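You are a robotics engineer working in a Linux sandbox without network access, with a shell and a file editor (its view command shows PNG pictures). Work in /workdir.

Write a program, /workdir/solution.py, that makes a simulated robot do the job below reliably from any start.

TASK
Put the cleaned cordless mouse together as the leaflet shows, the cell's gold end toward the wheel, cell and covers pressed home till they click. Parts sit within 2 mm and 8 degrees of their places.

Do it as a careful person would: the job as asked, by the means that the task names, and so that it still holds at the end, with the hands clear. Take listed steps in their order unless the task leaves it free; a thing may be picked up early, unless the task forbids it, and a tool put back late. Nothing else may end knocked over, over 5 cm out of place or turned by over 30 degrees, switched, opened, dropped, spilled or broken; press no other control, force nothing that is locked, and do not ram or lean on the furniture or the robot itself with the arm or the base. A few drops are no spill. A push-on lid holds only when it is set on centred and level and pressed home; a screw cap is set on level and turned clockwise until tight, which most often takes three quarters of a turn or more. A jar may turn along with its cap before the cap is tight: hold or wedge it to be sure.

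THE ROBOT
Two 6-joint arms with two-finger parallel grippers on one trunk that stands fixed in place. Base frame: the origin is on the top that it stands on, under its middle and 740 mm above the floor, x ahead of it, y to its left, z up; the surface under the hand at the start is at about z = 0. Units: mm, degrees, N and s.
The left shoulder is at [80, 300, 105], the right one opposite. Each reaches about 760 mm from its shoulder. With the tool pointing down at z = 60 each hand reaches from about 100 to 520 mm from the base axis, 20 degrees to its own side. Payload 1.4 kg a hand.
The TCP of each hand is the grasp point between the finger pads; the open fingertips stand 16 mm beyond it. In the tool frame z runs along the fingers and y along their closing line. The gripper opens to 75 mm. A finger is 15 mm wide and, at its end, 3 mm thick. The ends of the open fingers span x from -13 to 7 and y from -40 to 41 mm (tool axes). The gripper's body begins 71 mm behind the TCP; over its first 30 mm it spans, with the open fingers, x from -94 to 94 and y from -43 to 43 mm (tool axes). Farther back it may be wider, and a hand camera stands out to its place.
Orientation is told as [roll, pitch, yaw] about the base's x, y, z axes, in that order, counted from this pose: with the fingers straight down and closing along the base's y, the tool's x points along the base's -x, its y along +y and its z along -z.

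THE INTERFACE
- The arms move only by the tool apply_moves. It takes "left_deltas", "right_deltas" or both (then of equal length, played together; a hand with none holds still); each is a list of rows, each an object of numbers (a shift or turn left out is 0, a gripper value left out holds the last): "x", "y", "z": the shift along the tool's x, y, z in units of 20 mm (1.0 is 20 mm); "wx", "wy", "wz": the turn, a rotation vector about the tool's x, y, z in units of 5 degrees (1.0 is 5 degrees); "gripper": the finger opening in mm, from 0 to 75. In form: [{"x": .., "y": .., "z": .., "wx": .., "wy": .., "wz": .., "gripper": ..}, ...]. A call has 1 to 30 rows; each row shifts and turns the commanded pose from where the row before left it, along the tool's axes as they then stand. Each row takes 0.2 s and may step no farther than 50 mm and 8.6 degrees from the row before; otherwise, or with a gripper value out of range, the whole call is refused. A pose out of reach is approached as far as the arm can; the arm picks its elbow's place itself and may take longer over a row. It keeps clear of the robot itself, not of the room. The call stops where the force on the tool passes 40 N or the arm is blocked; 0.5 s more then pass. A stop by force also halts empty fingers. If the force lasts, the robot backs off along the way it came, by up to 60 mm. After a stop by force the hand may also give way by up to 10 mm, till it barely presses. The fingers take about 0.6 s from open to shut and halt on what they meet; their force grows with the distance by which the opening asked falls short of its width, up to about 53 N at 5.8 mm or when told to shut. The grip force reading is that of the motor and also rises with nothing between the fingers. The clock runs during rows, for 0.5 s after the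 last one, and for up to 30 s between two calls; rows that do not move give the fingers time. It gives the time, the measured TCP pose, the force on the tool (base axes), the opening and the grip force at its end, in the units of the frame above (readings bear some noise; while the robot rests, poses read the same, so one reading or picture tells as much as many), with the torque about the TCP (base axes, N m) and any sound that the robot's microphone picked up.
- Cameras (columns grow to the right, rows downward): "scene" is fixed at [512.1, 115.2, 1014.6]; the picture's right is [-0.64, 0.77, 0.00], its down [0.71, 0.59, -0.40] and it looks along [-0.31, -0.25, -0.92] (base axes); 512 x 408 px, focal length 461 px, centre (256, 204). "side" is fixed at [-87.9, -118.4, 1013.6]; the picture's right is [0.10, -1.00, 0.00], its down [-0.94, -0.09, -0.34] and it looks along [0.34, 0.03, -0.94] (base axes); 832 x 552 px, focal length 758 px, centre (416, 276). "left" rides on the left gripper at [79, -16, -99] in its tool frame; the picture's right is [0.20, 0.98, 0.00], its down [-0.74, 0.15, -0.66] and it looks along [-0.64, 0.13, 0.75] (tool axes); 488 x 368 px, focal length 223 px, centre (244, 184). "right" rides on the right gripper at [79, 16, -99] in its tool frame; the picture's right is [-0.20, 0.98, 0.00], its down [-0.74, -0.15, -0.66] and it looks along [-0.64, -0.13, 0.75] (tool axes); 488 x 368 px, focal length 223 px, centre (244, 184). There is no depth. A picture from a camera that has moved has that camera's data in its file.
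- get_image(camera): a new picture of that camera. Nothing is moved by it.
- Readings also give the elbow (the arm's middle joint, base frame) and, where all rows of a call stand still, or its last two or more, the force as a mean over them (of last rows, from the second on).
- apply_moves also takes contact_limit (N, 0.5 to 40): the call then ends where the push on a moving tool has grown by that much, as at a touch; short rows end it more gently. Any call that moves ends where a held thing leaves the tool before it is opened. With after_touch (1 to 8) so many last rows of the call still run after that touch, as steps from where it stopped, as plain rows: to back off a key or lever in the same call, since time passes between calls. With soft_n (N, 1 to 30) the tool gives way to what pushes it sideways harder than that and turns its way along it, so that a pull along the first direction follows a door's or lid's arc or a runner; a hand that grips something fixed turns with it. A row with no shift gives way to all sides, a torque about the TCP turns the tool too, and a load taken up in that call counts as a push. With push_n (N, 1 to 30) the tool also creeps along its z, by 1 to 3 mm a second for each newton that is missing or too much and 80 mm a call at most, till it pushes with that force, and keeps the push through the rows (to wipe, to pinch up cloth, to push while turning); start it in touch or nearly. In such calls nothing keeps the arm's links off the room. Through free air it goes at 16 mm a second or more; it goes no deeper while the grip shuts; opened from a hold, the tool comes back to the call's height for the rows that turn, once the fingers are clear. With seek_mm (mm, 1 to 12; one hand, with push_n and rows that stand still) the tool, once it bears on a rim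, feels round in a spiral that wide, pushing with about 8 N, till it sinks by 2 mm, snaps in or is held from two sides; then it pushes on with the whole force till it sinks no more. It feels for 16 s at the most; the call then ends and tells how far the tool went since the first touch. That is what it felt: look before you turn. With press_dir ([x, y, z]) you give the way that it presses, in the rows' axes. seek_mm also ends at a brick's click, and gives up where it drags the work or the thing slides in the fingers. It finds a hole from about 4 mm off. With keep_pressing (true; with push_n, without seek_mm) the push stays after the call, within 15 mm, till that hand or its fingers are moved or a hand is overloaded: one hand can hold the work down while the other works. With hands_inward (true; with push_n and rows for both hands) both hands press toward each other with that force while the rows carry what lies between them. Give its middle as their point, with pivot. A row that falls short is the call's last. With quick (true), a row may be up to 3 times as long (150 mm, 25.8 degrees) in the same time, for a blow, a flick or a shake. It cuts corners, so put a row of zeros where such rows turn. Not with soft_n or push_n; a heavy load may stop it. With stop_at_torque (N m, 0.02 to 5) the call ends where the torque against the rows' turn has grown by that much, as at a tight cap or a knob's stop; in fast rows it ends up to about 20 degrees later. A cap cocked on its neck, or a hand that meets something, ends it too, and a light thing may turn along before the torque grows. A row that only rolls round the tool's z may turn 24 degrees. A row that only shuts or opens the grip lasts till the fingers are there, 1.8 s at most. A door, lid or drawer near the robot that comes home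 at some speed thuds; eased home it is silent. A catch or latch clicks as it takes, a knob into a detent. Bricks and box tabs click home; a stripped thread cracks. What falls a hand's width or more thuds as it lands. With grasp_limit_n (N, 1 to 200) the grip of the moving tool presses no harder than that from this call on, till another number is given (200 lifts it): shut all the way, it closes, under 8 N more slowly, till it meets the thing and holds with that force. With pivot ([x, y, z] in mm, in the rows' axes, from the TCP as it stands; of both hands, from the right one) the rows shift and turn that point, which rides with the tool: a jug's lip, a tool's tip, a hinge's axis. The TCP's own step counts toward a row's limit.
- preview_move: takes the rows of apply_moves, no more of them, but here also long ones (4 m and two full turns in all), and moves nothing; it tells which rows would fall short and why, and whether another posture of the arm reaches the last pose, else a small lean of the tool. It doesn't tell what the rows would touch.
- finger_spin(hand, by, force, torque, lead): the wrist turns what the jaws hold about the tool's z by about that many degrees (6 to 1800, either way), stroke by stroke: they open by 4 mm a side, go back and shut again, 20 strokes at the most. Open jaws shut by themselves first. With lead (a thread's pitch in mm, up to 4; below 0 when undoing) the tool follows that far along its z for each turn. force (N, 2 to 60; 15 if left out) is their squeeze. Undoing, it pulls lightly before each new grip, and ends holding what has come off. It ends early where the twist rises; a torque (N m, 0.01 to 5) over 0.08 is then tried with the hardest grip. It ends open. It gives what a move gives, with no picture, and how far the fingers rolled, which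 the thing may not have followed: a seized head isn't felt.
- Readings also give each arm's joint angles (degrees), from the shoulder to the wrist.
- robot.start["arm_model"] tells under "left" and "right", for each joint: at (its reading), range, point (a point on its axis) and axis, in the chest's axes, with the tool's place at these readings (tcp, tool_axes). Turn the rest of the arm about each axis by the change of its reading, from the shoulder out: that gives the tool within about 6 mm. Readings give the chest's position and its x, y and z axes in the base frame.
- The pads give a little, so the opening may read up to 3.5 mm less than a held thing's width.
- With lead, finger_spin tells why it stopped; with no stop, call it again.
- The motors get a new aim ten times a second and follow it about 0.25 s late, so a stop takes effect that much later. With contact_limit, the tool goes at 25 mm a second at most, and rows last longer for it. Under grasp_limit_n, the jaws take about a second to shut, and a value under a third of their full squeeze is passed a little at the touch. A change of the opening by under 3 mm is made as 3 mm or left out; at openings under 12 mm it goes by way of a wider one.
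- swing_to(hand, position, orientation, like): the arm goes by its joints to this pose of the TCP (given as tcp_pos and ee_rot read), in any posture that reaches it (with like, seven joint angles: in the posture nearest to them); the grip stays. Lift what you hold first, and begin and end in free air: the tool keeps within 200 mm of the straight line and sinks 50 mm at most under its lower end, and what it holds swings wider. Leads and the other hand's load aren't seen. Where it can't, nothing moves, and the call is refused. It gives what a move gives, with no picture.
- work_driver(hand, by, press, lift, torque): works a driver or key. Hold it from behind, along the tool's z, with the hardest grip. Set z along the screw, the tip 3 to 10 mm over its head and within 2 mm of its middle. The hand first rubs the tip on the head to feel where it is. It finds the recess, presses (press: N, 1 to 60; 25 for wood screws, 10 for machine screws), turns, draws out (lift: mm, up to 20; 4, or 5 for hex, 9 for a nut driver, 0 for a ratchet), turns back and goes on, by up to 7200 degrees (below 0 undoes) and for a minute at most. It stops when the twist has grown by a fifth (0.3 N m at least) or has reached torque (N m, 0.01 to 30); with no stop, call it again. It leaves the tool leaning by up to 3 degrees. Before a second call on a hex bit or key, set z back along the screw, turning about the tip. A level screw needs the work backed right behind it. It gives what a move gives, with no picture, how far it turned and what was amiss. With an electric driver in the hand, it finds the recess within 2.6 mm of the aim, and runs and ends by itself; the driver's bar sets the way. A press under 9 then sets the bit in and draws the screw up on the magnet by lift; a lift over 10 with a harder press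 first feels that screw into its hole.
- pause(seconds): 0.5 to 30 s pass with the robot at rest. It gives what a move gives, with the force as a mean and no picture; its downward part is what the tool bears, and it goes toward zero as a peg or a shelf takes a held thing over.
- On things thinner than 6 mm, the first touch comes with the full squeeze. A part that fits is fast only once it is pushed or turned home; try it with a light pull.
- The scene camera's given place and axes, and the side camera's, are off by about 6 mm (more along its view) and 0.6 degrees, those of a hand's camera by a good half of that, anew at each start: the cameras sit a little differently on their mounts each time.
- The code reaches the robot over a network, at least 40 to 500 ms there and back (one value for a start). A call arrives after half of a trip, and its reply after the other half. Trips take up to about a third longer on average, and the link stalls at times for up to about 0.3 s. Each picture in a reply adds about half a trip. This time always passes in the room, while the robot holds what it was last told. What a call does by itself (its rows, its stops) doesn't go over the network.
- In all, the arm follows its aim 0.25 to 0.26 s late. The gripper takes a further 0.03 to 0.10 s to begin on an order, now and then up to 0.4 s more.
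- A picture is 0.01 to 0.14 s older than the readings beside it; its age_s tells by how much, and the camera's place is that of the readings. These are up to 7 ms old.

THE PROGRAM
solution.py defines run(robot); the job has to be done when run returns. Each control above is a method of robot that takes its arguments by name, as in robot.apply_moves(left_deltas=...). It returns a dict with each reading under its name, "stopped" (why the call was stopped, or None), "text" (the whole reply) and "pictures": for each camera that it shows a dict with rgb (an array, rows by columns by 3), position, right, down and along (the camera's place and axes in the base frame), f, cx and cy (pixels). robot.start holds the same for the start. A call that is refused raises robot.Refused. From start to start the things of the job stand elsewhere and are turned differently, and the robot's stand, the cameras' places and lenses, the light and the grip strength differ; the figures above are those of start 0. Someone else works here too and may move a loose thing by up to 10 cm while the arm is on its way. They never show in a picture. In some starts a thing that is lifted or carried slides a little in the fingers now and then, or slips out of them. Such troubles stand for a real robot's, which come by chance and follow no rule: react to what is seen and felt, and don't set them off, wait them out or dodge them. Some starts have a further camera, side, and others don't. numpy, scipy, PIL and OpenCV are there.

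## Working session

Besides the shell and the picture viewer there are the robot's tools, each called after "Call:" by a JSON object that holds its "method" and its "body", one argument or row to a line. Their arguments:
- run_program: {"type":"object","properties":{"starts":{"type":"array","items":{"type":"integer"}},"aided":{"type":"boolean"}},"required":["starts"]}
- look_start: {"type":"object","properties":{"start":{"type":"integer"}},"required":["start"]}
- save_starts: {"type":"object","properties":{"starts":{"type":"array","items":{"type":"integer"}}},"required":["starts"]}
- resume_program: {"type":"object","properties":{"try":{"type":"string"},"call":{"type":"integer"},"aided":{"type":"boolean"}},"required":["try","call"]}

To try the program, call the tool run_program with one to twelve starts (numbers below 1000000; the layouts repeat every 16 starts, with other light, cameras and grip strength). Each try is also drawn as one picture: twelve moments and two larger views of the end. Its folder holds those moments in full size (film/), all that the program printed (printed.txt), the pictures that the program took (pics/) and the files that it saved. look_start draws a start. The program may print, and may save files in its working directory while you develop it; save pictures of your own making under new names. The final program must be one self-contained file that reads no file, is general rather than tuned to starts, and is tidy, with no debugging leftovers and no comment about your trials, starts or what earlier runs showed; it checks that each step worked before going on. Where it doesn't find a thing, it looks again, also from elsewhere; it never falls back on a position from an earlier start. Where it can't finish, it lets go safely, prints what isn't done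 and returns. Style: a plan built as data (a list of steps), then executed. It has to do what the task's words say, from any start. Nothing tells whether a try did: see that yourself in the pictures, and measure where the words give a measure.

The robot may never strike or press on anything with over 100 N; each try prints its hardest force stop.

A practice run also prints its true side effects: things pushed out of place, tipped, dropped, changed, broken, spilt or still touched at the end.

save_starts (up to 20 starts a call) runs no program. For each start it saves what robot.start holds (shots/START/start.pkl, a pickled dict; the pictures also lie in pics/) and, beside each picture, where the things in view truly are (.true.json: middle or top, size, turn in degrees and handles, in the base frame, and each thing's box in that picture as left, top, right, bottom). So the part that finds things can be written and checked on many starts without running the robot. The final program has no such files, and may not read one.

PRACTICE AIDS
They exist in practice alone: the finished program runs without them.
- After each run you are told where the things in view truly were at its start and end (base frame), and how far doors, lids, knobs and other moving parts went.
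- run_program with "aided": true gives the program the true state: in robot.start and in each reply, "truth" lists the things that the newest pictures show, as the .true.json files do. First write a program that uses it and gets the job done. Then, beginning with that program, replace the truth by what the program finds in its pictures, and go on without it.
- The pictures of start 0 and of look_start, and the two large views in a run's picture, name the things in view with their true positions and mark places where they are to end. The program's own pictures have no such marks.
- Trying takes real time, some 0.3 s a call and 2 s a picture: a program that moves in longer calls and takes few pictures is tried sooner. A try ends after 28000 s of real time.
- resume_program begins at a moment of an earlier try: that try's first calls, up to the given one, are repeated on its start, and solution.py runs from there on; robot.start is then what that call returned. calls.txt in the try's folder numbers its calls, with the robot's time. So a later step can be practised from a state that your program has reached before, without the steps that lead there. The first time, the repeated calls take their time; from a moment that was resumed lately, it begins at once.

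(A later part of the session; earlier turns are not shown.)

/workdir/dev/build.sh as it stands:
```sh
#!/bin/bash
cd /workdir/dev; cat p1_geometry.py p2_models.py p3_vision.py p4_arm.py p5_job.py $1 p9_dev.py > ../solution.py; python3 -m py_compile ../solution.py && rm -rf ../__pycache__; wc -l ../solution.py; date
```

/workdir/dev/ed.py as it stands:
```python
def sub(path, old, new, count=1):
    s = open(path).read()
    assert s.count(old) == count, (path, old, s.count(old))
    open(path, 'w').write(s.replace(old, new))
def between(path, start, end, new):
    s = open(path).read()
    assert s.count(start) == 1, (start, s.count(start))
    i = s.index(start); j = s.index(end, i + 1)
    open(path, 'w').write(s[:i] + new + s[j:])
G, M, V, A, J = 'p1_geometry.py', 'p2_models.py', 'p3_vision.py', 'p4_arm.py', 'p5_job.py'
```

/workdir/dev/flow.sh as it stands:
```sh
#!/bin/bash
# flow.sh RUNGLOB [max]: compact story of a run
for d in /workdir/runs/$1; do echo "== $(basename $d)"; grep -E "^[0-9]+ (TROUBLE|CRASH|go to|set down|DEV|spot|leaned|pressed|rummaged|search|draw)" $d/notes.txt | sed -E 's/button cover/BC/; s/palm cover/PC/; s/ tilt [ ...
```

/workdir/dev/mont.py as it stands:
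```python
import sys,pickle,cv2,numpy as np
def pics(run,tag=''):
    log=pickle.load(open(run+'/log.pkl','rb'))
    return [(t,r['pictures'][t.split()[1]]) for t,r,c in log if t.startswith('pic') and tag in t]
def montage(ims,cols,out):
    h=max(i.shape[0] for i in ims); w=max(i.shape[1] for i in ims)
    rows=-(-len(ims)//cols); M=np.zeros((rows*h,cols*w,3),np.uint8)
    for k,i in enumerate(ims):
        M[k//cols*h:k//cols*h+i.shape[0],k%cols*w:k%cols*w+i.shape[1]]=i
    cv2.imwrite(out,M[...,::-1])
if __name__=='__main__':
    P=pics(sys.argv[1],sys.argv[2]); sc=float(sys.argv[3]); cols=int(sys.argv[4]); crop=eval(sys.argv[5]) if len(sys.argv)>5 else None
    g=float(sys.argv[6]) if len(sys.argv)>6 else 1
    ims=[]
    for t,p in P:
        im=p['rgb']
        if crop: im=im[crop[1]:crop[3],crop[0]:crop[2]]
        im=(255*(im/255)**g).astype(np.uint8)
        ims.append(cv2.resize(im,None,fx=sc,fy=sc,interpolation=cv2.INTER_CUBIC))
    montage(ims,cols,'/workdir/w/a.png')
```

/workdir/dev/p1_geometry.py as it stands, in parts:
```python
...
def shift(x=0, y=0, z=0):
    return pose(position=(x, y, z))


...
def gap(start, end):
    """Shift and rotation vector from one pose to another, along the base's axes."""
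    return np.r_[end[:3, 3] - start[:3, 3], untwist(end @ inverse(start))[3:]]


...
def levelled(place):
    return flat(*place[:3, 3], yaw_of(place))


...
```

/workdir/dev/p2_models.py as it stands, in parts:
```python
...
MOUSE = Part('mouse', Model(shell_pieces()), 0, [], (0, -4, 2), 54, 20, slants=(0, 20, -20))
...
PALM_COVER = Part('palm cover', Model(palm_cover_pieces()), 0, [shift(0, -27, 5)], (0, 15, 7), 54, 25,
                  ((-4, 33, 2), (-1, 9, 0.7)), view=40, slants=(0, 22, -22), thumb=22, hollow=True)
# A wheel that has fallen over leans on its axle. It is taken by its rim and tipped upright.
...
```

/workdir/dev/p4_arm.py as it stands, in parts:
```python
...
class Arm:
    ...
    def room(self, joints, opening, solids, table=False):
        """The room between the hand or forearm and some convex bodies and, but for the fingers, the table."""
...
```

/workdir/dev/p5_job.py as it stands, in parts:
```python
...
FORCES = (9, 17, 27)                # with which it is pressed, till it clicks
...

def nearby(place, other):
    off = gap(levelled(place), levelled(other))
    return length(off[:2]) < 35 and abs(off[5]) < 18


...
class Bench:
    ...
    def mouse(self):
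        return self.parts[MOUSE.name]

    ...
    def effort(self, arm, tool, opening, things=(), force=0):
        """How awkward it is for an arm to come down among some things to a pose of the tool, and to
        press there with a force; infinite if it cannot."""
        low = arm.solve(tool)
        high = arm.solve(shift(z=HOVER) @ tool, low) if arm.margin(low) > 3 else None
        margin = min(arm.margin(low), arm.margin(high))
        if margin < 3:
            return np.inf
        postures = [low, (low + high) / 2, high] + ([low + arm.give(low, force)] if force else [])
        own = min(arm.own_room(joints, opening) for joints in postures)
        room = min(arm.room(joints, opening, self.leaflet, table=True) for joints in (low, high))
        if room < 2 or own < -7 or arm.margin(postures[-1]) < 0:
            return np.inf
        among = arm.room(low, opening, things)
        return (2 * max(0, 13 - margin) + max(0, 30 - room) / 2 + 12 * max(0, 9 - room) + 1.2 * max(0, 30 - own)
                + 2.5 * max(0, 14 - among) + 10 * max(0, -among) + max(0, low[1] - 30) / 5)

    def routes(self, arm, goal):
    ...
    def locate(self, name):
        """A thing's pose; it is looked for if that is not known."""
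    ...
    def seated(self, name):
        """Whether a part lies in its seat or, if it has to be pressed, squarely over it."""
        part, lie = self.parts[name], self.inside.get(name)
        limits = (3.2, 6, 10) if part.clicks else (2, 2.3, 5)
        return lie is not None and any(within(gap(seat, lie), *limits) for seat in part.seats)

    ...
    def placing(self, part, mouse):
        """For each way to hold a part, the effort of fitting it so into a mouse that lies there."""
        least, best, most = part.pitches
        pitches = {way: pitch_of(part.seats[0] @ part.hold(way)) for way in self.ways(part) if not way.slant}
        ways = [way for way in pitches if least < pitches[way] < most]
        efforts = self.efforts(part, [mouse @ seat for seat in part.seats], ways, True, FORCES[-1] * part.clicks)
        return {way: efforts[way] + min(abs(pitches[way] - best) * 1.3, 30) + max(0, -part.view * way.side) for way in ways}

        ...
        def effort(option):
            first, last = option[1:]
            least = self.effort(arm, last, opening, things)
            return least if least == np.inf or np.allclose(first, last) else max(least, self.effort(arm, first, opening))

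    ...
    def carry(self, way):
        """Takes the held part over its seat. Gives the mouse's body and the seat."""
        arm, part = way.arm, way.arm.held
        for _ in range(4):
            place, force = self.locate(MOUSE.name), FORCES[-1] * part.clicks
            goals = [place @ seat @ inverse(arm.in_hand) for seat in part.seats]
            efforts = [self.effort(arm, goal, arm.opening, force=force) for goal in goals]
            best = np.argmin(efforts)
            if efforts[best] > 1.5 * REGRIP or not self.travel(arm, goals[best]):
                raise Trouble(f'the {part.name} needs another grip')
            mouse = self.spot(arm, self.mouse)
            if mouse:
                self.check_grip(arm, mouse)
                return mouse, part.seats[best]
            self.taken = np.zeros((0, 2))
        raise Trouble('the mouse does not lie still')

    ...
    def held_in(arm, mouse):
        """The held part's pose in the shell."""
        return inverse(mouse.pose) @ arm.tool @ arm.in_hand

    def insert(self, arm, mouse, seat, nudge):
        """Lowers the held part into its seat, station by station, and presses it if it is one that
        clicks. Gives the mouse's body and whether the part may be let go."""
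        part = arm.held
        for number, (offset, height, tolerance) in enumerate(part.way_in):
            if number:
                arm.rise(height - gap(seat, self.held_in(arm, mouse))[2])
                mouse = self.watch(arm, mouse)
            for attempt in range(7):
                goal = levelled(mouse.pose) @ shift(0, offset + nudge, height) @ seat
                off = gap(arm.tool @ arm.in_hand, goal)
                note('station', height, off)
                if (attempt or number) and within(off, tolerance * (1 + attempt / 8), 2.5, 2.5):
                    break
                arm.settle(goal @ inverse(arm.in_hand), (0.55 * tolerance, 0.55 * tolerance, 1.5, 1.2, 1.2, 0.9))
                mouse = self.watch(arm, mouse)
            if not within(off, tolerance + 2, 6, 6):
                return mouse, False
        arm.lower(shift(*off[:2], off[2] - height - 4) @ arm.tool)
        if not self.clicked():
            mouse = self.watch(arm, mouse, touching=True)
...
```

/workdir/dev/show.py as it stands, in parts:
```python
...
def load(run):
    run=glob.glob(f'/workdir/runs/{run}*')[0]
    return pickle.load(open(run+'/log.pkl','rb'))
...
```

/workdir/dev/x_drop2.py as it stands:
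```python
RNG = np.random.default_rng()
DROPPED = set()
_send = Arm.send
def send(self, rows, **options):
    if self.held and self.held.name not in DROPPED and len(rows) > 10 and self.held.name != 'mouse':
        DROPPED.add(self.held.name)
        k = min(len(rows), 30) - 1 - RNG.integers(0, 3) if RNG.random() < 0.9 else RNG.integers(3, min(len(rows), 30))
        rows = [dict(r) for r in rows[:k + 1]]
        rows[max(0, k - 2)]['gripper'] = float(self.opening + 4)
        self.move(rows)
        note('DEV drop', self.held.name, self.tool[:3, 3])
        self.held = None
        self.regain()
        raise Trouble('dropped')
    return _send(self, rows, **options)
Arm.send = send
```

```bash
cd /workdir/dev; mkdir -p v24; cp p*.py v24/; cat > e9.py <<'EOF'
from ed import *
sub(J, """                + 2.5 * max(0, 14 - among) + 10 * max(0, -among) + max(0, low[1] - 30) / 5)
""", """                + 2.5 * max(0, 14 - among) + 10 * max(0, -among) + stretch)
""")
sub(J, """        among = arm.room(low, opening, things)
""", """        among = arm.room(low, opening, things)
        stretch = max(0, low[1] - 30) / 5 + (4 * max(0, low[1] - 36) if force else 0)
""")
sub(J, "ways, True, FORCES[-1] * part.clicks)", "ways, True, force_for(part))")
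sub(J, "place, force = self.locate(MOUSE.name), FORCES[-1] * part.clicks\n", "place = self.locate(MOUSE.name)\n")
sub(J, "self.effort(arm, goal, arm.opening, force=force) for goal in goals", "self.effort(arm, goal, arm.opening, force=force_for(part)) for goal in goals")
sub(J, """def nearby(place, other):""", """def force_for(part):
    \"\"\"The force with which a hand has to be able to bear down at a part's seat.\"\"\"
    return FORCES[-1] if part.clicks else 2


def nearby(place, other):""")
sub(J, """            for attempt in range(7):
                goal = levelled(mouse.pose) @ shift(0, offset + nudge, height) @ seat
""", """            for attempt in range(7):
                caught = number and attempt and gap(seat, self.held_in(arm, mouse))[2] > height + 2.5
                along = nudge + (part.way_in[number - 1][0] if caught else offset)
                goal = levelled(mouse.pose) @ shift(0, along, height) @ seat
""")
sub(J, "else (2, 2.3, 5)", "else (2, 3.1, 5)")
sub(M, "((-4, 33, 2), (-1, 9, 0.7))", "((-4, 33, 2), (-0.3, 9, 0.7))")
EOF
python3 e9.py && ./build.sh x_drop2.py && OMP_NUM_THREADS=1 timeout 500 python3 t_plan.py '[0,1,2,3,4,6,7,8]' q 2>&1 | tail -30
```

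```text
1949 ../solution.py
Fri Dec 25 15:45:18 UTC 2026
```

```bash
cd /workdir/dev; cat t_plan.py; export OMP_NUM_THREADS=1; time timeout 500 python3 t_plan.py '[0,1,2,3]' q 2>&1 | tail -30
```

```text
"""offline planner test: t_plan.py layouts [seed: move one thing at random]"""
import sys
from dv import *
OUT=[]
def note(*a,**k):
    if a[0] in('go to',): OUT.append(f"{a[1][:3]}:{a[2][0]}{a[3]:+d}/{a[4]}/{a[5]}={a[6]:.0f}")
    if a[0]=='set down': OUT.append('DOWN<%.0f %.0f %.0f>'%(a[2][0,3],a[2][1,3],yaw_of(a[2])))
    if a[0]=='TROUBLE': OUT.append('TROUBLE '+str(a[1]))
    if a[0]=='bring': OUT.append('(%.0f/%.0f)'%a[2:])
exec(open('p4_arm.py').read()); exec(open('p5_job.py').read())
rng=np.random.default_rng()
def play(self,aims):
    self.joints=np.array(aims[-1]); self.reading=self.aim=self.tool=self.chain(self.joints)[0]
Arm.play=play; Arm.find_mount=lambda s,p:np.eye(4)
def follow(self,path,touching=False): self.parked=False; self.play(path)
Arm.follow=follow
def allows(self,*paths,play=3): return min(self.own_room(j,self.opening) for p in paths for j in p)>min(0,self.own_room(self.joints,self.opening)-1) and self.own_room(paths[-1][-1],self.opening)>play-2
Arm.allows=allows
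def fingers(self,o,s=200): self.opening=o
Arm.fingers=fingers; Arm.regain=lambda s:s.rise(40)
class Fake(Bench):
    def survey(self,name=None):
        for a in self.arms: self.park(a)
        self.places.update(self.true)
        pts=[apply(p,lattice(np.linspace(*self.parts[n].bounds.points[[0,-1],0],9),np.linspace(*self.parts[n].bounds.points[[0,-1],1],15),[0]).reshape(-1,3))[:,:2] for n,p in self.true.items()]
        self.taken=np.vstack(pts+self.fixed)
    def take(self,part,costs):
        way=self.go_to(part,costs); arm=way.arm
        if not arm.reaches(self.locate(part.name)@part.hold(way)): self.shun(); return None
        arm.follow(arm.line(self.locate(part.name)@part.hold(way)))
        self.taken=self.taken_but_for(part); self.places.pop(part.name); self.true.pop(part.name)
        arm.held,arm.grip=part,part.hold(way._replace(slant=0)); arm.in_hand=inverse(arm.grip); arm.opening=part.width; arm.rise(30); return way
    def set_down(self,arm,places):
        n=arm.held.name; Bench.set_down(self,arm,places); self.true[n]=self.places[n]
    def spot(self,arm,thing): return Body(thing.model,self.places[thing.name])
    def feel(self,*a): return True
    def fit(self,name):
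        way=self.bring(name); m,seat=self.carry(way); arm=way.arm; arm.follow(arm.line(m.pose@seat@inverse(arm.in_hand))); self.let_go(arm); self.lies_inside(name,seat)
for n in eval(sys.argv[1]):
    s=pickle.load(open(f'../shots/{n}/start.pkl','rb')); T=truth(n); R=type('R',(),dict(start=s,Refused=KeyboardInterrupt)); t0=time.time()
    B=Fake(R); B.leaflet=find_leaflet(Shot(s['pictures']['scene'])); B.true={}
    B.fixed=[apply(flat(*t['centre'],t['yaw']),lattice(np.linspace(-.5,.5,9)*t['size'][0],np.linspace(-.5,.5,15)*t['size'][1],[0]).reshape(-1,3))[:,:2] for t in T.values() if t['name'] in('cell rest','wheel holder')]
    for p in PARTS: t=T[TN[p.name.replace('mouse','bottom shell')]]; B.true[p.name]=flat(*t['centre'][:2],p.rest,t['yaw'])
    if 'f' in sys.argv: B.parts['wheel']=FALLEN_WHEEL; B.true['wheel']=FALLEN_WHEEL.on_table(B.true['wheel'])
    OUT.clear(); ATTEMPTS=3; who=rng.choice([p.name for p in PARTS])
    for step,name in [(Fake.set_out,'mouse')]+[(Fake.fit,p.name) for p in PARTS[1:]]:
        if 'r' in sys.argv and name==who:
            thing=rng.choice([name,name,'mouse'])
            for k in range(200):
                a=rng.uniform(0,7); p=shift(*rng.uniform(60,100)*np.array([np.cos(a),np.sin(a)]))@B.true[thing]@turn(z=rng.uniform(-30,30)); xy=p[:2,3]; r=B.parts[thing].radius
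                if xy[0]>50 and abs(xy[1])<400 and length(xy)>75+r/2 and length(abs(xy)-(60,300))>62+r and apply(inverse(B.leaflet[0].pose),p[:3,3])[0]<-30-r and all(length(xy-q[:2,3])>r+B.parts[m].radius+25 for m,q in B.true.items() if m!=thing): break
            else: p=B.true[thing]
            B.true[thing]=p; B.places.clear(); B.survey(); OUT.append(f'MOVED {thing} <{p[0,3]:.0f} {p[1,3]:.0f} {yaw_of(p):.0f}>')
        if B.carry_out(step,name): OUT.append('FAILED'); break
    if 'q' not in sys.argv or any('TROUBLE' in o for o in OUT): print(n,*OUT,'%.0fs'%(time.time()-t0),flush=True)
real	1m9.108s
user	1m8.352s
sys	0m0.395s
```

Call:
{"method": "run_program", "body": {
  "starts": [98,102,103,104,96,105,107,110]
}}

```text
start 98: the program ran to its end; ended at 722 s after 289 calls; force stops 0; side effects: none; picture: runs/025_start98/film.png
truly, at the start (base frame, mm): mouse bottom shell middle [354.0, -154.0, 10.0], turned -46.0 degrees; mouse board middle [162.0, 19.0, 8.0], turned -104.0 degrees; mouse wheel middle [189.0, 176.0, 12.0], turned 12.0 degrees; penlight cell middle [49.0, -79.0, 7.0], turned 7.0 degrees; button cover middle [314.0, -258.0, 14.0], turned -168.0 degrees; palm cover middle [171.0, -345.0, 15.0], turned -121.0 degrees; leaflet middle [567.0, -209.0, 133.0], turned -91.0 degrees; scorched cell middle [279.0, 485.0, 13.0], turned -90.0 degrees; spare cell rest middle [278.0, 485.0, 3.0], turned -90.0 degrees; cell rest middle [268.0, 80.0, 3.0], turned -90.0 degrees; wheel holder middle [318.0, 5.0, 5.0], turned -90.0 degrees; pack cover middle [278.0, 700.0, 20.0], turned -90.0 degrees; battery pack shell middle [278.0, 700.0, 16.0], turned -90.0 degrees; leaflet middle [587.0, 700.0, 133.0], turned -90.0 degrees
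truly, at the end (base frame, mm): mouse bottom shell middle [206.0, -52.0, 10.0], turned -60.0 degrees; mouse board middle [225.0, -40.0, 13.0], turned -60.0 degrees; mouse wheel middle [229.0, -38.0, 19.0], turned 120.0 degrees; penlight cell middle [188.0, -63.0, 14.0], turned -59.0 degrees; button cover middle [253.0, -71.0, 20.0], turned -74.0 degrees; palm cover middle [171.0, -345.0, 15.0], turned -121.0 degrees; scorched cell middle [279.0, 485.0, 13.0], turned -90.0 degrees; spare cell rest middle [278.0, 485.0, 3.0], turned -90.0 degrees; pack cover middle [278.0, 700.0, 20.0], turned -90.0 degrees; battery pack shell middle [278.0, 700.0, 16.0], turned -90.0 degrees
Gave up: no hand reaches the button cover. Not done: press the button cover on; press the palm cover on

start 102: the program ran to its end; ended at 1203 s after 396 calls; force stops 0; side effects: none; picture: runs/025_start102/film.png
truly, at the start (base frame, mm): mouse bottom shell middle [370.0, 165.0, 10.0], turned 8.0 degrees; mouse board middle [123.0, 96.0, 8.0], turned -6.0 degrees; mouse wheel middle [272.0, -113.0, 12.0], turned -92.0 degrees; penlight cell middle [289.0, 78.0, 7.0], turned -71.0 degrees; button cover middle [131.0, -97.0, 14.0], turned 95.0 degrees; palm cover middle [290.0, -215.0, 15.0], turned -53.0 degrees; wheel holder middle [268.0, 155.0, 5.0], turned -90.0 degrees; cell rest middle [218.0, 230.0, 3.0], turned -90.0 degrees; leaflet middle [539.0, -46.0, 133.0], turned -87.0 degrees; scorched cell middle [229.0, 635.0, 13.0], turned -90.0 degrees; spare cell rest middle [228.0, 635.0, 3.0], turned -90.0 degrees
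truly, at the end (base frame, mm): mouse bottom shell middle [236.0, -45.0, 10.0], turned -60.0 degrees; mouse board middle [273.0, -26.0, 13.0], turned -51.0 degrees; mouse wheel middle [272.0, -113.0, 12.0], turned -92.0 degrees; penlight cell middle [289.0, 78.0, 7.0], turned -71.0 degrees; button cover middle [131.0, -97.0, 14.0], turned 95.0 degrees; palm cover middle [290.0, -215.0, 15.0], turned -53.0 degrees; scorched cell middle [229.0, 635.0, 13.0], turned -90.0 degrees; spare cell rest middle [228.0, 635.0, 3.0], turned -90.0 degrees; cell rest middle [218.0, 230.0, 3.0], turned -90.0 degrees; pack cover middle [228.0, 850.0, 20.0], turned -90.0 degrees; battery pack shell middle [228.0, 850.0, 16.0], turned -90.0 degrees; wheel holder middle [268.0, 155.0, 5.0], turned -90.0 degrees
Gave up: the board was not found. Not done: seat the board on its pins; drop the wheel into its forks; press the cell in, gold end toward the wheel; press the button cover on; press the palm cover on

start 103: the program ran to its end; ended at 306 s after 156 calls; force stops 0; side effects: none; picture: runs/025_start103/film.png
truly, at the start (base frame, mm): mouse bottom shell middle [205.0, -246.0, 10.0], turned 57.0 degrees; mouse board middle [188.0, 162.0, 8.0], turned -103.0 degrees; mouse wheel middle [192.0, -40.0, 12.0], turned 97.0 degrees; penlight cell middle [280.0, 48.0, 7.0], turned 66.0 degrees; button cover middle [114.0, 6.0, 14.0], turned -133.0 degrees; palm cover middle [368.0, 0.0, 15.0], turned 179.0 degrees; wheel holder middle [268.0, 205.0, 5.0], turned -90.0 degrees; cell rest middle [218.0, 280.0, 3.0], turned -90.0 degrees; leaflet middle [557.0, 70.0, 133.0], turned -91.0 degrees
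truly, at the end (base frame, mm): mouse bottom shell middle [209.0, -99.0, 10.0], turned 105.0 degrees; mouse board middle [187.0, -105.0, 13.0], turned 104.0 degrees; mouse wheel middle [66.0, -167.0, 8.0], turned -34.0 degrees; penlight cell middle [280.0, 48.0, 7.0], turned 66.0 degrees; button cover middle [114.0, 6.0, 14.0], turned -133.0 degrees; palm cover middle [368.0, 0.0, 15.0], turned 179.0 degrees; cell rest middle [218.0, 280.0, 3.0], turned -90.0 degrees; wheel holder middle [268.0, 205.0, 5.0], turned -90.0 degrees
Gave up: no hand reaches the wheel. Not done: drop the wheel into its forks; press the cell in, gold end toward the wheel; press the button cover on; press the palm cover on

start 104: the program ran to its end; ended at 1085 s after 431 calls; force stops 0; side effects: none; picture: runs/025_start104/film.png
truly, at the start (base frame, mm): mouse bottom shell middle [204.0, -49.0, 10.0], turned 173.0 degrees; mouse board middle [461.0, 182.0, 8.0], turned 124.0 degrees; mouse wheel middle [323.0, 61.0, 12.0], turned -102.0 degrees; penlight cell middle [374.0, 159.0, 7.0], turned 10.0 degrees; button cover middle [168.0, 212.0, 14.0], turned -113.0 degrees; palm cover middle [308.0, -151.0, 15.0], turned 135.0 degrees; cell rest middle [268.0, 230.0, 3.0], turned -90.0 degrees; wheel holder middle [318.0, 155.0, 5.0], turned -90.0 degrees; leaflet middle [599.0, 23.0, 133.0], turned -91.0 degrees; scorched cell middle [279.0, 635.0, 13.0], turned -90.0 degrees; spare cell rest middle [278.0, 635.0, 3.0], turned -90.0 degrees
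truly, at the end (base frame, mm): mouse bottom shell middle [212.0, 14.0, 10.0], turned 89.0 degrees; mouse board middle [190.0, 14.0, 13.0], turned 88.0 degrees; mouse wheel middle [186.0, 15.0, 19.0], turned -93.0 degrees; penlight cell middle [233.0, 14.0, 13.0], turned 88.0 degrees; button cover middle [185.0, 15.0, 20.0], turned 88.0 degrees; palm cover middle [239.0, 14.0, 20.0], turned 88.0 degrees; scorched cell middle [279.0, 635.0, 13.0], turned -90.0 degrees; spare cell rest middle [278.0, 635.0, 3.0], turned -90.0 degrees; cell rest middle [268.0, 230.0, 3.0], turned -90.0 degrees; pack cover middle [278.0, 850.0, 20.0], turned -90.0 degrees; battery pack shell middle [278.0, 850.0, 16.0], turned -90.0 degrees

start 96: the program ran to its end; ended at 926 s after 412 calls; force stops 0; side effects: none; picture: runs/025_start96/film.png
truly, at the start (base frame, mm): mouse bottom shell middle [265.0, 178.0, 10.0], turned -116.0 degrees; mouse board middle [192.0, -316.0, 8.0], turned -93.0 degrees; mouse wheel middle [285.0, -147.0, 12.0], turned 2.0 degrees; penlight cell middle [198.0, -60.0, 7.0], turned -169.0 degrees; button cover middle [237.0, -216.0, 14.0], turned 116.0 degrees; palm cover middle [274.0, -318.0, 15.0], turned 163.0 degrees; leaflet middle [570.0, -262.0, 133.0], turned -87.0 degrees; scorched cell middle [279.0, 485.0, 13.0], turned -90.0 degrees; spare cell rest middle [278.0, 485.0, 3.0], turned -90.0 degrees; cell rest middle [268.0, 80.0, 3.0], turned -90.0 degrees; wheel holder middle [318.0, 5.0, 5.0], turned -90.0 degrees; pack cover middle [278.0, 700.0, 20.0], turned -90.0 degrees; battery pack shell middle [278.0, 700.0, 16.0], turned -90.0 degrees; leaflet middle [587.0, 700.0, 133.0], turned -90.0 degrees
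truly, at the end (base frame, mm): mouse bottom shell middle [163.0, 102.0, 10.0], turned 133.0 degrees; mouse board middle [146.0, 87.0, 13.0], turned 133.0 degrees; mouse wheel middle [143.0, 84.0, 19.0], turned 132.0 degrees; penlight cell middle [178.0, 116.0, 14.0], turned 134.0 degrees; button cover middle [143.0, 83.0, 20.0], turned 132.0 degrees; palm cover middle [183.0, 120.0, 20.0], turned 132.0 degrees; scorched cell middle [279.0, 485.0, 13.0], turned -90.0 degrees; spare cell rest middle [278.0, 485.0, 3.0], turned -90.0 degrees; pack cover middle [278.0, 700.0, 20.0], turned -90.0 degrees; battery pack shell middle [278.0, 700.0, 16.0], turned -90.0 degrees

start 105: the program ran to its end; ended at 1059 s after 454 calls; force stops 0; side effects: none; picture: runs/025_start105/film.png
truly, at the start (base frame, mm): mouse bottom shell middle [161.0, -16.0, 10.0], turned -100.0 degrees; mouse board middle [341.0, 29.0, 8.0], turned -15.0 degrees; mouse wheel middle [255.0, 158.0, 12.0], turned 88.0 degrees; penlight cell middle [346.0, 290.0, 7.0], turned 20.0 degrees; button cover middle [359.0, 118.0, 14.0], turned -3.0 degrees; palm cover middle [207.0, -126.0, 15.0], turned -36.0 degrees; wheel holder middle [318.0, 205.0, 5.0], turned -90.0 degrees; cell rest middle [268.0, 280.0, 3.0], turned -90.0 degrees; leaflet middle [586.0, 52.0, 133.0], turned -79.0 degrees
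truly, at the end (base frame, mm): mouse bottom shell middle [211.0, -10.0, 10.0], turned 78.0 degrees; mouse board middle [189.0, -6.0, 13.0], turned 78.0 degrees; mouse wheel middle [186.0, -5.0, 19.0], turned -102.0 degrees; penlight cell middle [231.0, -15.0, 13.0], turned 77.0 degrees; button cover middle [184.0, -4.0, 20.0], turned 77.0 degrees; palm cover middle [237.0, -16.0, 20.0], turned 77.0 degrees; cell rest middle [268.0, 280.0, 3.0], turned -90.0 degrees; wheel holder middle [318.0, 205.0, 5.0], turned -90.0 degrees

start 107: the program ran to its end; ended at 104 s after 89 calls; force stops 0; side effects: none; picture: runs/025_start107/film.png
truly, at the start (base frame, mm): mouse bottom shell middle [189.0, -41.0, 10.0], turned -84.0 degrees; mouse board middle [120.0, -230.0, 8.0], turned -122.0 degrees; mouse wheel middle [216.0, -214.0, 12.0], turned -62.0 degrees; penlight cell middle [338.0, 15.0, 7.0], turned -51.0 degrees; button cover middle [327.0, -147.0, 14.0], turned -126.0 degrees; palm cover middle [167.0, -375.0, 15.0], turned -140.0 degrees; cell rest middle [218.0, 130.0, 3.0], turned -90.0 degrees; wheel holder middle [268.0, 55.0, 5.0], turned -90.0 degrees; leaflet middle [535.0, -33.0, 133.0], turned -79.0 degrees
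truly, at the end (base frame, mm): mouse bottom shell middle [189.0, -41.0, 10.0], turned -84.0 degrees; mouse board middle [120.0, -230.0, 8.0], turned -122.0 degrees; mouse wheel middle [216.0, -214.0, 12.0], turned -62.0 degrees; penlight cell middle [338.0, 15.0, 7.0], turned -51.0 degrees; button cover middle [327.0, -147.0, 14.0], turned -126.0 degrees; palm cover middle [167.0, -375.0, 15.0], turned -140.0 degrees; scorched cell middle [229.0, 535.0, 13.0], turned -90.0 degrees; spare cell rest middle [228.0, 535.0, 3.0], turned -90.0 degrees; cell rest middle [218.0, 130.0, 3.0], turned -90.0 degrees
Gave up: no hand reaches the board. Not done: seat the board on its pins; drop the wheel into its forks; press the cell in, gold end toward the wheel; press the button cover on; press the palm cover on

start 110: the program ran to its end; ended at 1229 s after 543 calls; force stops 0; side effects: none; picture: runs/025_start110/film.png
truly, at the start (base frame, mm): mouse bottom shell middle [88.0, 131.0, 10.0], turned 170.0 degrees; mouse board middle [101.0, -10.0, 8.0], turned -134.0 degrees; mouse wheel middle [247.0, 91.0, 12.0], turned -167.0 degrees; penlight cell middle [284.0, -22.0, 7.0], turned 61.0 degrees; button cover middle [154.0, -128.0, 14.0], turned 63.0 degrees; palm cover middle [320.0, -112.0, 15.0], turned -177.0 degrees; cell rest middle [268.0, 230.0, 3.0], turned -90.0 degrees; wheel holder middle [318.0, 155.0, 5.0], turned -90.0 degrees; leaflet middle [593.0, -109.0, 133.0], turned -94.0 degrees; scorched cell middle [279.0, 635.0, 13.0], turned -90.0 degrees; spare cell rest middle [278.0, 635.0, 3.0], turned -90.0 degrees
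truly, at the end (base frame, mm): mouse bottom shell middle [186.0, 44.0, 10.0], turned -133.0 degrees; mouse wheel middle [204.0, 26.0, 19.0], turned -133.0 degrees; button cover middle [205.0, 26.0, 20.0], turned -133.0 degrees; palm cover middle [166.0, 63.0, 20.0], turned -133.0 degrees; scorched cell middle [279.0, 635.0, 13.0], turned -90.0 degrees; spare cell rest middle [278.0, 635.0, 3.0], turned -90.0 degrees; cell rest middle [268.0, 230.0, 3.0], turned -90.0 degrees; pack cover middle [278.0, 850.0, 20.0], turned -90.0 degrees; battery pack shell middle [278.0, 850.0, 16.0], turned -90.0 degrees
```

```bash
cd /workdir/dev; cat ../runs/025_start107/notes.txt | cut -c1-160 | head -60; ./flow.sh '025_start98' | tr '|' '\n' | tail -22 | tr '\n' '|'; echo; ./flow.sh '025_start102'; ./flow.sh '025_start103'
```

```text
0 mount left 0.68 [1.2 3.2 -0.8]
0 mount right 0.66 [-3.2 -0.8 1.2]
5 survey scene mouse 18 0.88 <201.3 -30.9 -1.7 yaw -83.7 tilt 1.4>
5 survey scene board 16 0.73 <132.0 -219.3 0.0 yaw -121.7 tilt 0.2>
5 survey scene wheel 12 0.81 <227.5 -203.5 11.8 yaw 119.6 tilt 0.3>
5 survey scene cell 7 0.87 <350.0 25.1 6.7 yaw -51.0 tilt 0.0>
5 survey scene button cover 29 0.91 <338.3 -136.2 -1.1 yaw -126.2 tilt 1.1>
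5 survey scene palm cover 29 0.85 <178.4 -363.8 -0.7 yaw -140.1 tilt 0.8>
5 set out 152.82 ((165.48 <230.0 -20.0 0.0 yaw 75.0 tilt 0.0>) (166.13 <230.0 -20.0 0.0 yaw 60.0 tilt 0.0>))
5 bring board 78.66 0.00
8 go to board right -1 19 18 43.18
9 spot board 16 0.87 0.92 <115.2 -222.2 4.4 yaw -124.4 tilt 2.9>
10 near [-14.9 -7.9 -39.4 2.3 2.0 -2.7]
14 TROUBLE the right arm was stopped (out of reach)
14 bring board inf 0.85
26 TROUBLE no hand reaches the board
26 bring board inf 0.85
38 TROUBLE no hand reaches the board
38 bring board inf 0.85
50 TROUBLE no hand reaches the board
50 bring board inf 0.85
62 TROUBLE no hand reaches the board
62 bring board inf 0.85
74 TROUBLE no hand reaches the board
74 bring board inf 0.85
86 TROUBLE no hand reaches the board
89 cpu 53.92
182 DEV drop cell [140 -35 101]|185 !! dropped|193 cell R -1 10 0 48|194 see7 85 <121 -67 13 -23>|205 see30 78 <209 -61 4 -60>|226 9+|233 BC R -1 0 0 0|234 see29 83 <313 -260 -1 -168>|244 DEV drop BC [227 -60 112]|247 !! dropped|256 BC L 1 0 0 235|257 see29 58 <52 -469 0 -103>|265 BC R 1 -10 0 36|266 see54 50 <87 -395 6 180>|268 see54 47 <78 -389 1 -179>|274 !! no hand reaches the BC|277 !! no hand reaches the BC|280 !! no hand reaches the BC|283 !! no hand reaches the BC|286 !! no hand reaches the BC|289 !! no hand reaches the BC||
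== 025_start102
9 mouse L 1 10 0 9|10 see18 85 <368 157 0 7>|24 set down mouse <210 0 0 -90> 10|40 board R -1 -10 0 34|41 see16 86 <124 87 4 -4>|51 DEV drop board [235 -0 74]|54 !! dropped|64 mouse L 1 19 0 6|65 rummaged board- 0 0 0 [-28 40 7 2 18 -20]|73 mouse L -1 19 0 6|74 rummaged board- 0 0 0 [-0 22 4 0 -0 0]|77 search board 0 <259 157 -9 -3>|80 search board 0 None|83 search board 0 <338 -382 0 101>|86 search board 0 None|89 search board 0 None|92 search board 0 None|98 search board 0 None|101 search board 0 None|104 search board 0 None|107 search board 0 <453 -264 4 6>|110 search board 0 None|113 search board 0 None|113 !! the board was not found|120 mouse L 1 19 0 7|121 rummaged board- 0 0 0 [4 50 8 -11 -29 141]|128 mouse R -1 10 0 12|129 rummaged board- 0 0 0 [1 21 4 -0 2 -1]|136 search board 0 <258 -335 2 -88>|139 search board 0 None|142 search board 0 <272 -141 -8 -70>|145 search board 0 None|148 search board 0 None|151 search board 0 None|157 search board 0 <30 -33 7 -144>|160 search board 0 <298 -115 -7 94>|163 search board 0 <325 349 0 74>|166 search board 0 None|169 search board 0 None|172 search board 0 None|172 !! the board was not found|179 mouse L 1 19 0 7|180 rummaged board- 0 0 0 [-1 21 5 -2 1 0]|183 mouse L -1 10 0 17|184 rummaged board- 0 0 0 [-1 21 4 -0 -0 -0]|187 search board 0 <255 -320 2 102>|190 search board 0 None|193 search board 0 <273 -142 -8 -73>|196 search board 0 None|199 search board 0 None|202 search board 0 None|208 search board 0 <199 209 0 88>|211 search board 0 <302 -115 -8 93>|214 search board 0 <330 358 0 78>|217 search board 0 None|220 search board 0 None|223 search board 0 None|223 !! the board was not found|230 mouse L 1 19 0 7|231 rummaged board- 0 0 0 [-0 21 5 -0 -4 3]|237 mouse R -1 0 0 24|238 rummaged board- 0 0 0 [61 -2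 7 -20 5 -56]|245 search board 0 <259 156 -10 -2>|248 search board 0 <24 -47 -7 -88>|251 search board 0 <273 -141 -7 -71>|254 search board 0 None|257 search board 0 None|260 search board 0 None|266 search board 0 <26 -19 -7 -129>|269 search board 0 <294 -116 -0 91>|
== 025_start103
8 mouse R 1 0 0 0|9 see18 86 <211 -190 0 57>|14 mouse R 1 0 0 0|15 see18 86 <215 -191 -0 57>|26 set down mouse <210 -100 0 105> 0|40 board L -1 0 0 20|41 see16 86 <190 156 0 -109>|51 DEV drop board [217 -33 100]|54 !! dropped|62 board L -1 10 0 30|63 see16 84 <225 20 5 164>|75 see18 83 <202 -124 11 102>|101 wheel R -1 10 0 5|102 see12 89 <190 -42 17 -82>|113 DEV drop wheel [175 -128 83]|116 !! dropped|126 !! no hand reaches the wheel|132 !! no hand reaches the wheel|138 !! no hand reaches the wheel|144 !! no hand reaches the wheel|150 !! no hand reaches the wheel|156 !! no hand reaches the wheel|
```

```bash
cd /workdir/dev; export OMP_NUM_THREADS=1; python3 calls.py 025_start107 6 26 | cut -c1-330; sed -n '/^244/,/^278/p' ../runs/025_start98/notes.txt | cut -c1-170; cat calls.py show.py
```

```text
limits [-148.  173.  -88.  118.    0.    0.    2.  175.  -88.   88.    2.  178. -118.  118.]
6 apply r 4 t45 [  76.8 -530.1  122.2] [ -0.5  -1.  -84.7] J [-85.3  -0.4 105.5  73.8  90.5  -0.6] F [ 0.7 -1.5  1.4] g 38.0   
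7 preview every row is in reach
8 apply r 29 t52 [ 137.4 -221.    83. ] [  0.4  18.5 -13.6] J [ 18.3 -14.7 132.7  77.6  80.   30.5] F [ 1.7 -0.9  1. ] g 38.0   
9 img
10 preview every row is in reach
11 apply r 12 t56 [ 122.6 -228.1   45.7] [  1.8  21.2 -15.4] J [ 14.  -13.8 142.4  69.2  78.1  27.9] F [-0.4  1.2  0.2] g 38.0   OOR
12 apply r 5 t56 [ 123.  -228.2   45.5] [  1.9  21.1 -15.4] J [ 13.9 -13.7 142.4  69.1  78.1  27.8] F [0.7 1.  1.3] g 38.0   OOR
13 swing r 0 t57 [ 123.2 -228.5   45.6] [  2.   21.1 -15.3] J [ 13.9 -13.8 142.4  69.   78.1  27.8] F [-0.2 -0.7  0.1] g 38.0   
14 pause r 0 t59 [ 123.2 -228.5   45.6] [  2.   21.1 -15.3] J [ 13.9 -13.8 142.4  69.1  78.1  27.8] F [-0.9  0.   0.9] g 38.0   
15 preview right hand would fall short: row 23, 24, 25, 26, 29 (row 23: the arm would meet the robot's body; short by 16.0 mm and 0.0 degrees; another posture of the arm reaches the last pose)
16 preview right hand would fall short: row 24, 25, 26, 27, 28, 29, 30 (row 24: the arm would meet the robot's body; short by 16.0 mm and 0.0 degrees; another posture of the arm reaches the last pose)
17 preview right hand would fall short: row 24, 25, 26, 27, 28, 29, 30 (row 24: the arm would meet the robot's body; short by 16.0 mm and 0.0 degrees; another posture of the arm reaches the last pose)
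18 preview right hand would fall short: row 20 (row 20: the arm would meet the robot's body; short by 4.0 mm and 0.0 degrees; another posture of the arm reaches the last pose)
19 preview right hand would fall short: row 22, 23, 24, 25, 26, 27, 28, 29, 30 (row 22: the arm would meet the robot's body; short by 4.0 mm and 0.0 degrees; another posture of the arm reaches the last pose)
20 preview right hand would fall short: row 22, 23, 24, 25, 26, 27, 28, 29, 30 (row 22: the arm would meet the robot's body; short by 3.0 mm and 0.0 degrees; another posture of the arm reaches the last pose)
21 preview right hand would fall short: row 24, 25, 26, 29 (row 24: the arm would meet the robot's body; short by 22.0 mm and 0.0 degrees; another posture of the arm reaches the last pose)
22 preview right hand would fall short: row 24, 25, 26, 27, 28, 29, 30 (row 24: the arm would meet the robot's body; short by 15.0 mm and 0.0 degrees; another posture of the arm reaches the last pose)
23 preview right hand would fall short: row 24, 25, 26, 27, 28, 29, 30 (row 24: the arm would meet the robot's body; short by 15.0 mm and 0.0 degrees; another posture of the arm reaches the last pose)
24 preview right hand would fall short: row 24, 25, 26, 29 (row 24: the arm would meet the robot's body; short by 11.0 mm and 0.0 degrees; another posture of the arm reaches the last pose)
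25 preview right hand would fall short: row 24, 25, 26, 27, 28, 29, 30 (row 24: the arm would meet the robot's body; short by 12.0 mm and 1.0 degrees; another posture of the arm reaches the last pose)
26 preview right hand would fall short: row 24, 25, 26, 27, 28, 29, 30 (row 24: the arm would meet the robot's body; short by 12.0 mm and 1.0 degrees; another posture of the arm reaches the last pose)
244 DEV drop button cover [227.6 -60.9 112.8]
247 TROUBLE dropped
251 survey scene button cover 54 0.57 <254.5 -80.4 -0.1 yaw 36.0 tilt 0.9>
252 survey side button cover 29 0.64 <253.2 -77.3 -0.1 yaw -73.4 tilt 1.1>
252 bring button cover 238.32 0.00
256 go to button cover left 1 0 0 235.64
257 spot button cover 29 0.58 0.53 <52.1 -469.7 0.1 yaw -103.5 tilt 2.7>
257 bring button cover 60.38 0.00
265 go to button cover right 1 -10 0 36.96
266 spot button cover 54 0.50 0.26 <87.1 -395.0 6.7 yaw 180.0 tilt 1.5>
268 spot button cover 54 0.47 0.34 <78.0 -389.9 1.5 yaw -179.5 tilt 1.2>
271 survey scene button cover 54 0.67 <133.7 349.2 0.7 yaw -100.2 tilt 1.4>
271 bring button cover inf 0
274 TROUBLE no hand reaches the button cover
274 bring button cover inf 0
277 TROUBLE no hand reaches the button cover
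277 bring button cover inf 0
280 TROUBLE no hand reaches the button cover
280 bring button cover inf 0
283 TROUBLE no hand reaches the button cover
283 bring button cover inf 0
286 TROUBLE no hand reaches the button cover
286 bring button cover inf 0
289 TROUBLE no hand reaches the button cover
289 cpu 231.73
"""calls.py RUN first last : readings"""
import sys
from show import *
L=load(sys.argv[1])
print('limits',np.array(L[0]['arm_model']['left']['range']).ravel())
for i in range(int(sys.argv[2]),int(sys.argv[3])+1):
    name,kw,r=L[1][i-1]
    if name=='get_image': print(i,'img'); continue
    if isinstance(r,tuple): print(i,name,r); continue
    if name=='preview_move': print(i,'preview',r['text'][:200].replace('\n',' ')); continue
    side='left' if 'left_deltas' in kw or kw.get('hand')=='left' else 'right'
    rows=kw.get(side+'_deltas',[])
    print(i,name[:5],side[0],len(rows),'t%.0f'%r['time'],np.array(r[side+'_tcp_pos']),np.array(r[side+'_ee_rot']),'J',np.array(r[side+'_joint angles'])[[0,1,3,4,5,6]],'F',np.array(r[side+'_force']),'g',r[side+'_grip_width'],r.get('heard') or '',r['stopped'] or '', 'OOR' if 'out of reach' in r['text'] else '')
"""show.py RUN call,call,... [size] [out] [cols] [raw]"""
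import sys
from dv import *
def load(run):
    run=glob.glob(f'/workdir/runs/{run}*')[0]
    return pickle.load(open(run+'/log.pkl','rb'))
_m={}
def body(b):
    k=id(b[0])
    if k not in _m: _m[k]=Model(b[0])
    return Body(_m[k],b[1].copy(),b[2],b[3])
def shot_of(L,n):
    pic=list(L[1][n['pic']][2]['pictures'].values())[0]
    return Shot(pic,n['camera'],[body(b) for b in n['blockers']])
if __name__=='__main__':
    L=load(sys.argv[1]); calls=[int(x) for x in sys.argv[2].split(',')]
    size=float(sys.argv[3]) if len(sys.argv)>3 else 150; out=int(sys.argv[4]) if len(sys.argv)>4 else 400; cols=int(sys.argv[5]) if len(sys.argv)>5 else 3
    raw=len(sys.argv)>6
    ims=[]
    for n in L[2]:
        if n['call'] in calls and 'pic' in n:
            s=shot_of(L,n); bs=[body(b) for b in n['bodies']]
            if not bs: ims.append(cv2.resize(s.rgb.astype(np.uint8),(out,int(out*.75)))); continue
            at=apply(bs[-1].pose,bs[-1].model.points.mean(0))
            if raw: ims.append(draw(s,[],size,out,at=at,text=n['text'][:50]))
            ims.append(draw(s,bs,size,out,at=at,text=n['text'][:50]))
    montage(ims,cols,'/workdir/w/a.png')
```

```bash
cd /workdir/dev; export OMP_NUM_THREADS=1; python3 - <<'EOF'
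from show import *
L=load('025_start107')
for i in (10,11,12): print(L[1][i][2]['text'][:420].replace('\n',' | ')); print()
EOF
for r in ../runs/*_start107 ../runs/*_start123; do echo $r; grep -E "go to board|spot board|bring board" $r/notes.txt | head -8 | cut -c1-100; done; cat dv.py
```

```text
time: 55.6 | left_tcp_pos: [78.2, 529.5, 121.4] | left_ee_rot: [0.2, -1.2, 84.7] | left_force: [1.0, 1.7, -0.2] | left_torque: [-0.06, 0.0, -0.01] | left_grip_width: 75.1 | left_grip_force: 0.0 | left_joint angles: [-85.2, -0.7, 0.0, 105.9, 73.5, 90.2, -0.5] | left_elbow: [60.9, 317.0, 368.9] | right_tcp_pos: [122.6, -228.1, 45.7] | right_ee_rot: [1.8, 21.2, -15.4] | right_force: [-0.4, 1.2, 0.2] | right_torque: [-0.07, 0.03, -0.03] | right_g

time: 56.5 | left_tcp_pos: [78.1, 529.4, 121.4] | left_ee_rot: [0.2, -1.2, 84.7] | left_force: [-0.1, 1.0, 0.0] | left_torque: [-0.04, -0.03, 0.05] | left_grip_width: 75.1 | left_grip_force: 0.1 | left_joint angles: [-85.2, -0.7, 0.0, 105.9, 73.5, 90.2, -0.5] | left_elbow: [60.9, 317.0, 368.9] | right_tcp_pos: [123.0, -228.2, 45.5] | right_ee_rot: [1.9, 21.1, -15.4] | right_force: [0.7, 1.0, 1.3] | right_torque: [-0.02, 0.04, 0.0] | right_gri

time: 57.4 | left_tcp_pos: [78.1, 529.4, 121.4] | left_ee_rot: [0.2, -1.2, 84.7] | left_force: [0.4, 0.1, -0.3] | left_torque: [-0.05, -0.05, 0.0] | left_grip_width: 75.1 | left_grip_force: 0.0 | left_joint angles: [-85.2, -0.7, 0.0, 105.9, 73.5, 90.2, -0.5] | left_elbow: [60.9, 317.0, 368.9] | right_tcp_pos: [123.2, -228.5, 45.6] | right_ee_rot: [2.0, 21.1, -15.3] | right_force: [-0.2, -0.7, 0.1] | right_torque: [-0.02, -0.01, 0.03] | right_

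../runs/014_start107
5 bring board 40.08 0.00
19 bring board 40.08 0.00
33 bring board 40.08 0.00
47 bring board 40.08 0.00
../runs/024_start107
5 bring board 78.66 0.00
8 go to board right -1 19 18 43.21
9 spot board 16 0.87 0.93 <115.2 -222.4 3.9 yaw -124.6 tilt 2.8>
29 bring board 3.33 0.00
32 go to board right -1 10 0 3.33
33 spot board 16 0.87 0.94 <191.0 61.8 7.8 yaw -121.2 tilt 2.2>
../runs/025_start107
5 bring board 78.66 0.00
8 go to board right -1 19 18 43.18
9 spot board 16 0.87 0.92 <115.2 -222.2 4.4 yaw -124.4 tilt 2.9>
14 bring board inf 0.85
26 bring board inf 0.85
38 bring board inf 0.85
50 bring board inf 0.85
62 bring board inf 0.85
../runs/017_start123
5 bring board inf 0.00
8 go to board right -1 19 18 59.21
9 spot board False 0.85 0.90 <116.2 -222.7 2.4 yaw -124.7 tilt 1.9>
26 bring board 48.56 1.48
29 go to board right -1 10 0 48.56
30 spot board False 0.83 0.84 <157.3 -226.5 1.3 yaw -103.6 tilt 1.7>
"""dev helpers"""
import pickle,glob,json,time
exec(''.join(open(f'/workdir/dev/{n}.py').read() for n in('p1_geometry','p2_models','p3_vision')))
np.set_printoptions(precision=2,suppress=True,linewidth=220)
TN={'bottom shell':'mouse bottom shell','mouse':'mouse bottom shell','board':'mouse board','wheel':'mouse wheel','cell':'penlight cell','button cover':'button cover','palm cover':'palm cover'}
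def truth(n):
    T={}
    for f in glob.glob(f'/workdir/shots/{n}/pics/*.true.json'):
        d=json.load(open(f)); d=d if isinstance(d,list) else d.get('things',d)
        for t in d:
            if t['centre'][1]<440: T[t['name']]=t
    return T
def draw(shot,bodies,size=None,out=400,at=None,g=0.6,text=''):
    X=apply(inverse(shot.camera),apply(bodies[0].pose,bodies[0].model.points.mean(0)) if at is None else at)
    size=size or np.ptp(bodies[0].model.points,axis=0).max()*1.7
    c=shot.pixels(X); k=out/(size*shot.focal/X[2]); M=np.array([[k,0,out/2-k*c[0]],[0,k,out/2-k*c[1]]])
    im=cv2.warpAffine((255*(shot.rgb/255)**g).astype(np.uint8),M,(out,out),flags=cv2.INTER_CUBIC)
    for b,col in zip(bodies,[(255,0,255),(255,255,0),(0,255,255)]*3):
        for p in np.round(shot.edges(b,list(bodies)+shot.blockers,True)[1]*k+M[:,2]).astype(int):
            if 0<=p[0]<out-1 and 0<=p[1]<out-1: im[p[1]:p[1]+1+(k>4),p[0]:p[0]+1+(k>4)]=col
    cv2.putText(im,text,(3,14),0,.45,(0,0,0),3); cv2.putText(im,text,(3,14),0,.45,(255,255,255),1)
    return im
from mont import montage
```

```bash
cd /workdir/dev; export OMP_NUM_THREADS=1; python3 - <<'EOF'
from show import *
L=load('025_start107')
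for i in (10,11): print([l for l in L[1][i][2]['text'].split('\n') if 'reach' in l]); print()
EOF
python3 calls.py 024_start107 8 24 | cut -c1-200; cat t_cal.py | head -5; ls g_*.py; cat g_fit3.py | head -60
```

```text
["right hand out of reach, approached as far as the arm can: row 11 (row 11: the arm would meet the robot's body; short by 4.0 mm and 0.0 degrees)"]

["right hand out of reach, approached as far as the arm can: row 1 (row 1: the arm would meet the robot's body; short by 12.0 mm and 0.0 degrees)"]

limits [-148.  173.  -88.  118.    0.    0.    2.  175.  -88.   88.    2.  178. -118.  118.]
8 apply r 29 t53 [ 137.3 -220.9   83.3] [  0.6  18.5 -13.6] J [ 18.1 -14.8 132.7  77.6  79.9  30.5] F [ 1.8 -0.9  1. ] g 38.0   
9 img
10 preview every row is in reach
11 apply r 12 t57 [ 121.6 -228.5   42.8] [  1.3  21.6 -15.9] J [ 14.1 -13.  142.9  68.5  78.3  28.3] F [-0.6  1.   1. ] g 38.0   
12 img
13 apply r 7 t60 [ 122.7 -229.6   29.9] [  1.6  21.3 -15.9] J [ 13.5 -11.6 144.9  64.7  78.3  27.9] F [-0.2  0.7  1.2] g 38.0   
14 img
15 apply r 4 t63 [ 122.2 -229.4   29. ] [  1.7  21.4 -16.1] J [ 13.3 -11.6 145.1  64.5  78.2  27.9] F [1.2 0.7 4.1] g 17.5   
16 apply r 10 t66 [ 121.1 -229.7   57.6] [  1.9  21.1 -16. ] J [ 13.3 -15.7 140.8  72.6  78.1  27.9] F [ 0.4 -0.2 -2. ] g 15.1   
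17 img
18 preview every row is in reach
19 apply r 30 t73 [197.5  56.6  53.6] [  0.4  19.9 -33. ] J [54.1 25.3 95.7 59.6 70.1 87. ] F [1.1 0.4 0.6] g 15.1   
20 apply r 1 t74 [197.6  56.7  53.5] [  0.5  19.9 -33. ] J [54.1 25.3 95.7 59.6 70.1 87. ] F [ 0.6 -0.2  1.4] g 15.1   
21 img
22 apply r 11 t79 [198.3  56.1  37.4] [  0.5  19.9 -32.8] J [53.9 26.6 97.8 56.3 70.1 86.7] F [ 0.8 -0.4  3. ] g 15.1   
23 apply r 7 t81 [197.2  56.6  36.5] [  0.5  19.9 -32.8] J [54.1 26.6 97.9 56.1 70.1 86.9] F [ 1.9 -1.9  5.8] g 15.1   
24 apply r 8 t84 [200.6  54.7  33.4] [  0.7  20.3 -33.2] J [53.4 26.6 98.7 55.2 69.7 86.7] F [-0.3 -1.4  4.6] g 15.1   
from dv import *
exec(open('p4_arm.py').read())
par,G=pickle.load(open('finger.pkl','rb')); i=8; E=[]
for f in sorted(glob.glob('../shots/*/start.pkl')):
    s=pickle.load(open(f,'rb')); R=type('R',(),dict(start=s))
g_fit.py
g_fit2.py
g_fit3.py
g_load.py
g_scan.py
import g_fit2 as G, numpy as np
from g_fit2 import RB,ispole
single=np.array([(84,-20,-91,18),(56,-17,-114,25),(-44,0,-125,35),(-55,0,-175,42)],float)
pairs=np.array([(-3,52,-61,18),(-45,35,-64,33),(-78,45,-66,22),(1,38,4,11),(3,45,-30,12),(-26,35,-23,20)],float)
O=np.array([(-27,0,45,36,77,0,31),(0,0,30,17,19,20,15),(9,0,105,19,0,8,36),(-4,0,118,16,20,142,12),(-5,0,18,0,0,23,54),(-9,0,300,10,5,300,0)],float)
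def full(t):
    s=t[:16].reshape(-1,4); p=t[16:40].reshape(-1,4); return np.r_[s.ravel(),p.ravel(),(p*(1,-1,1,1)).ravel(),t[40:]]
G.nh=64
t0=np.r_[single.ravel(),pairs.ravel(),O.ravel()]; A=np.array([full(e) for e in np.eye(len(t0))]).T
free=np.ones(len(t0),bool); free[40+1::7]=False
t=t0.copy()
for T in (3,2,1,.5,.2):
    for it in range(15):
        v,J,w=G.val(full(t),RB,T); J=J@A*free; wt=1/(1+(v/max(3*T,3))**2)
        t=t-np.linalg.solve(J.T@(J*wt[:,None])+3.05*np.eye(len(t)),J.T@(wt*v)+.05*(t-t0))
        o=t[40:].reshape(-1,7); o[:,3:6]=np.maximum(o[:,3:6],0)
t=t.round(); v,J,w=G.val(full(t),RB,.01)
print(np.percentile(v[~ispole],[1,5,25,50,75,95,99]),np.percentile(v[ispole],[1,5,25,50,75,95,99]))
print(np.c_[full(t)[:64].reshape(-1,4),w.sum(0).T]); print(t[40:].reshape(-1,7))
```

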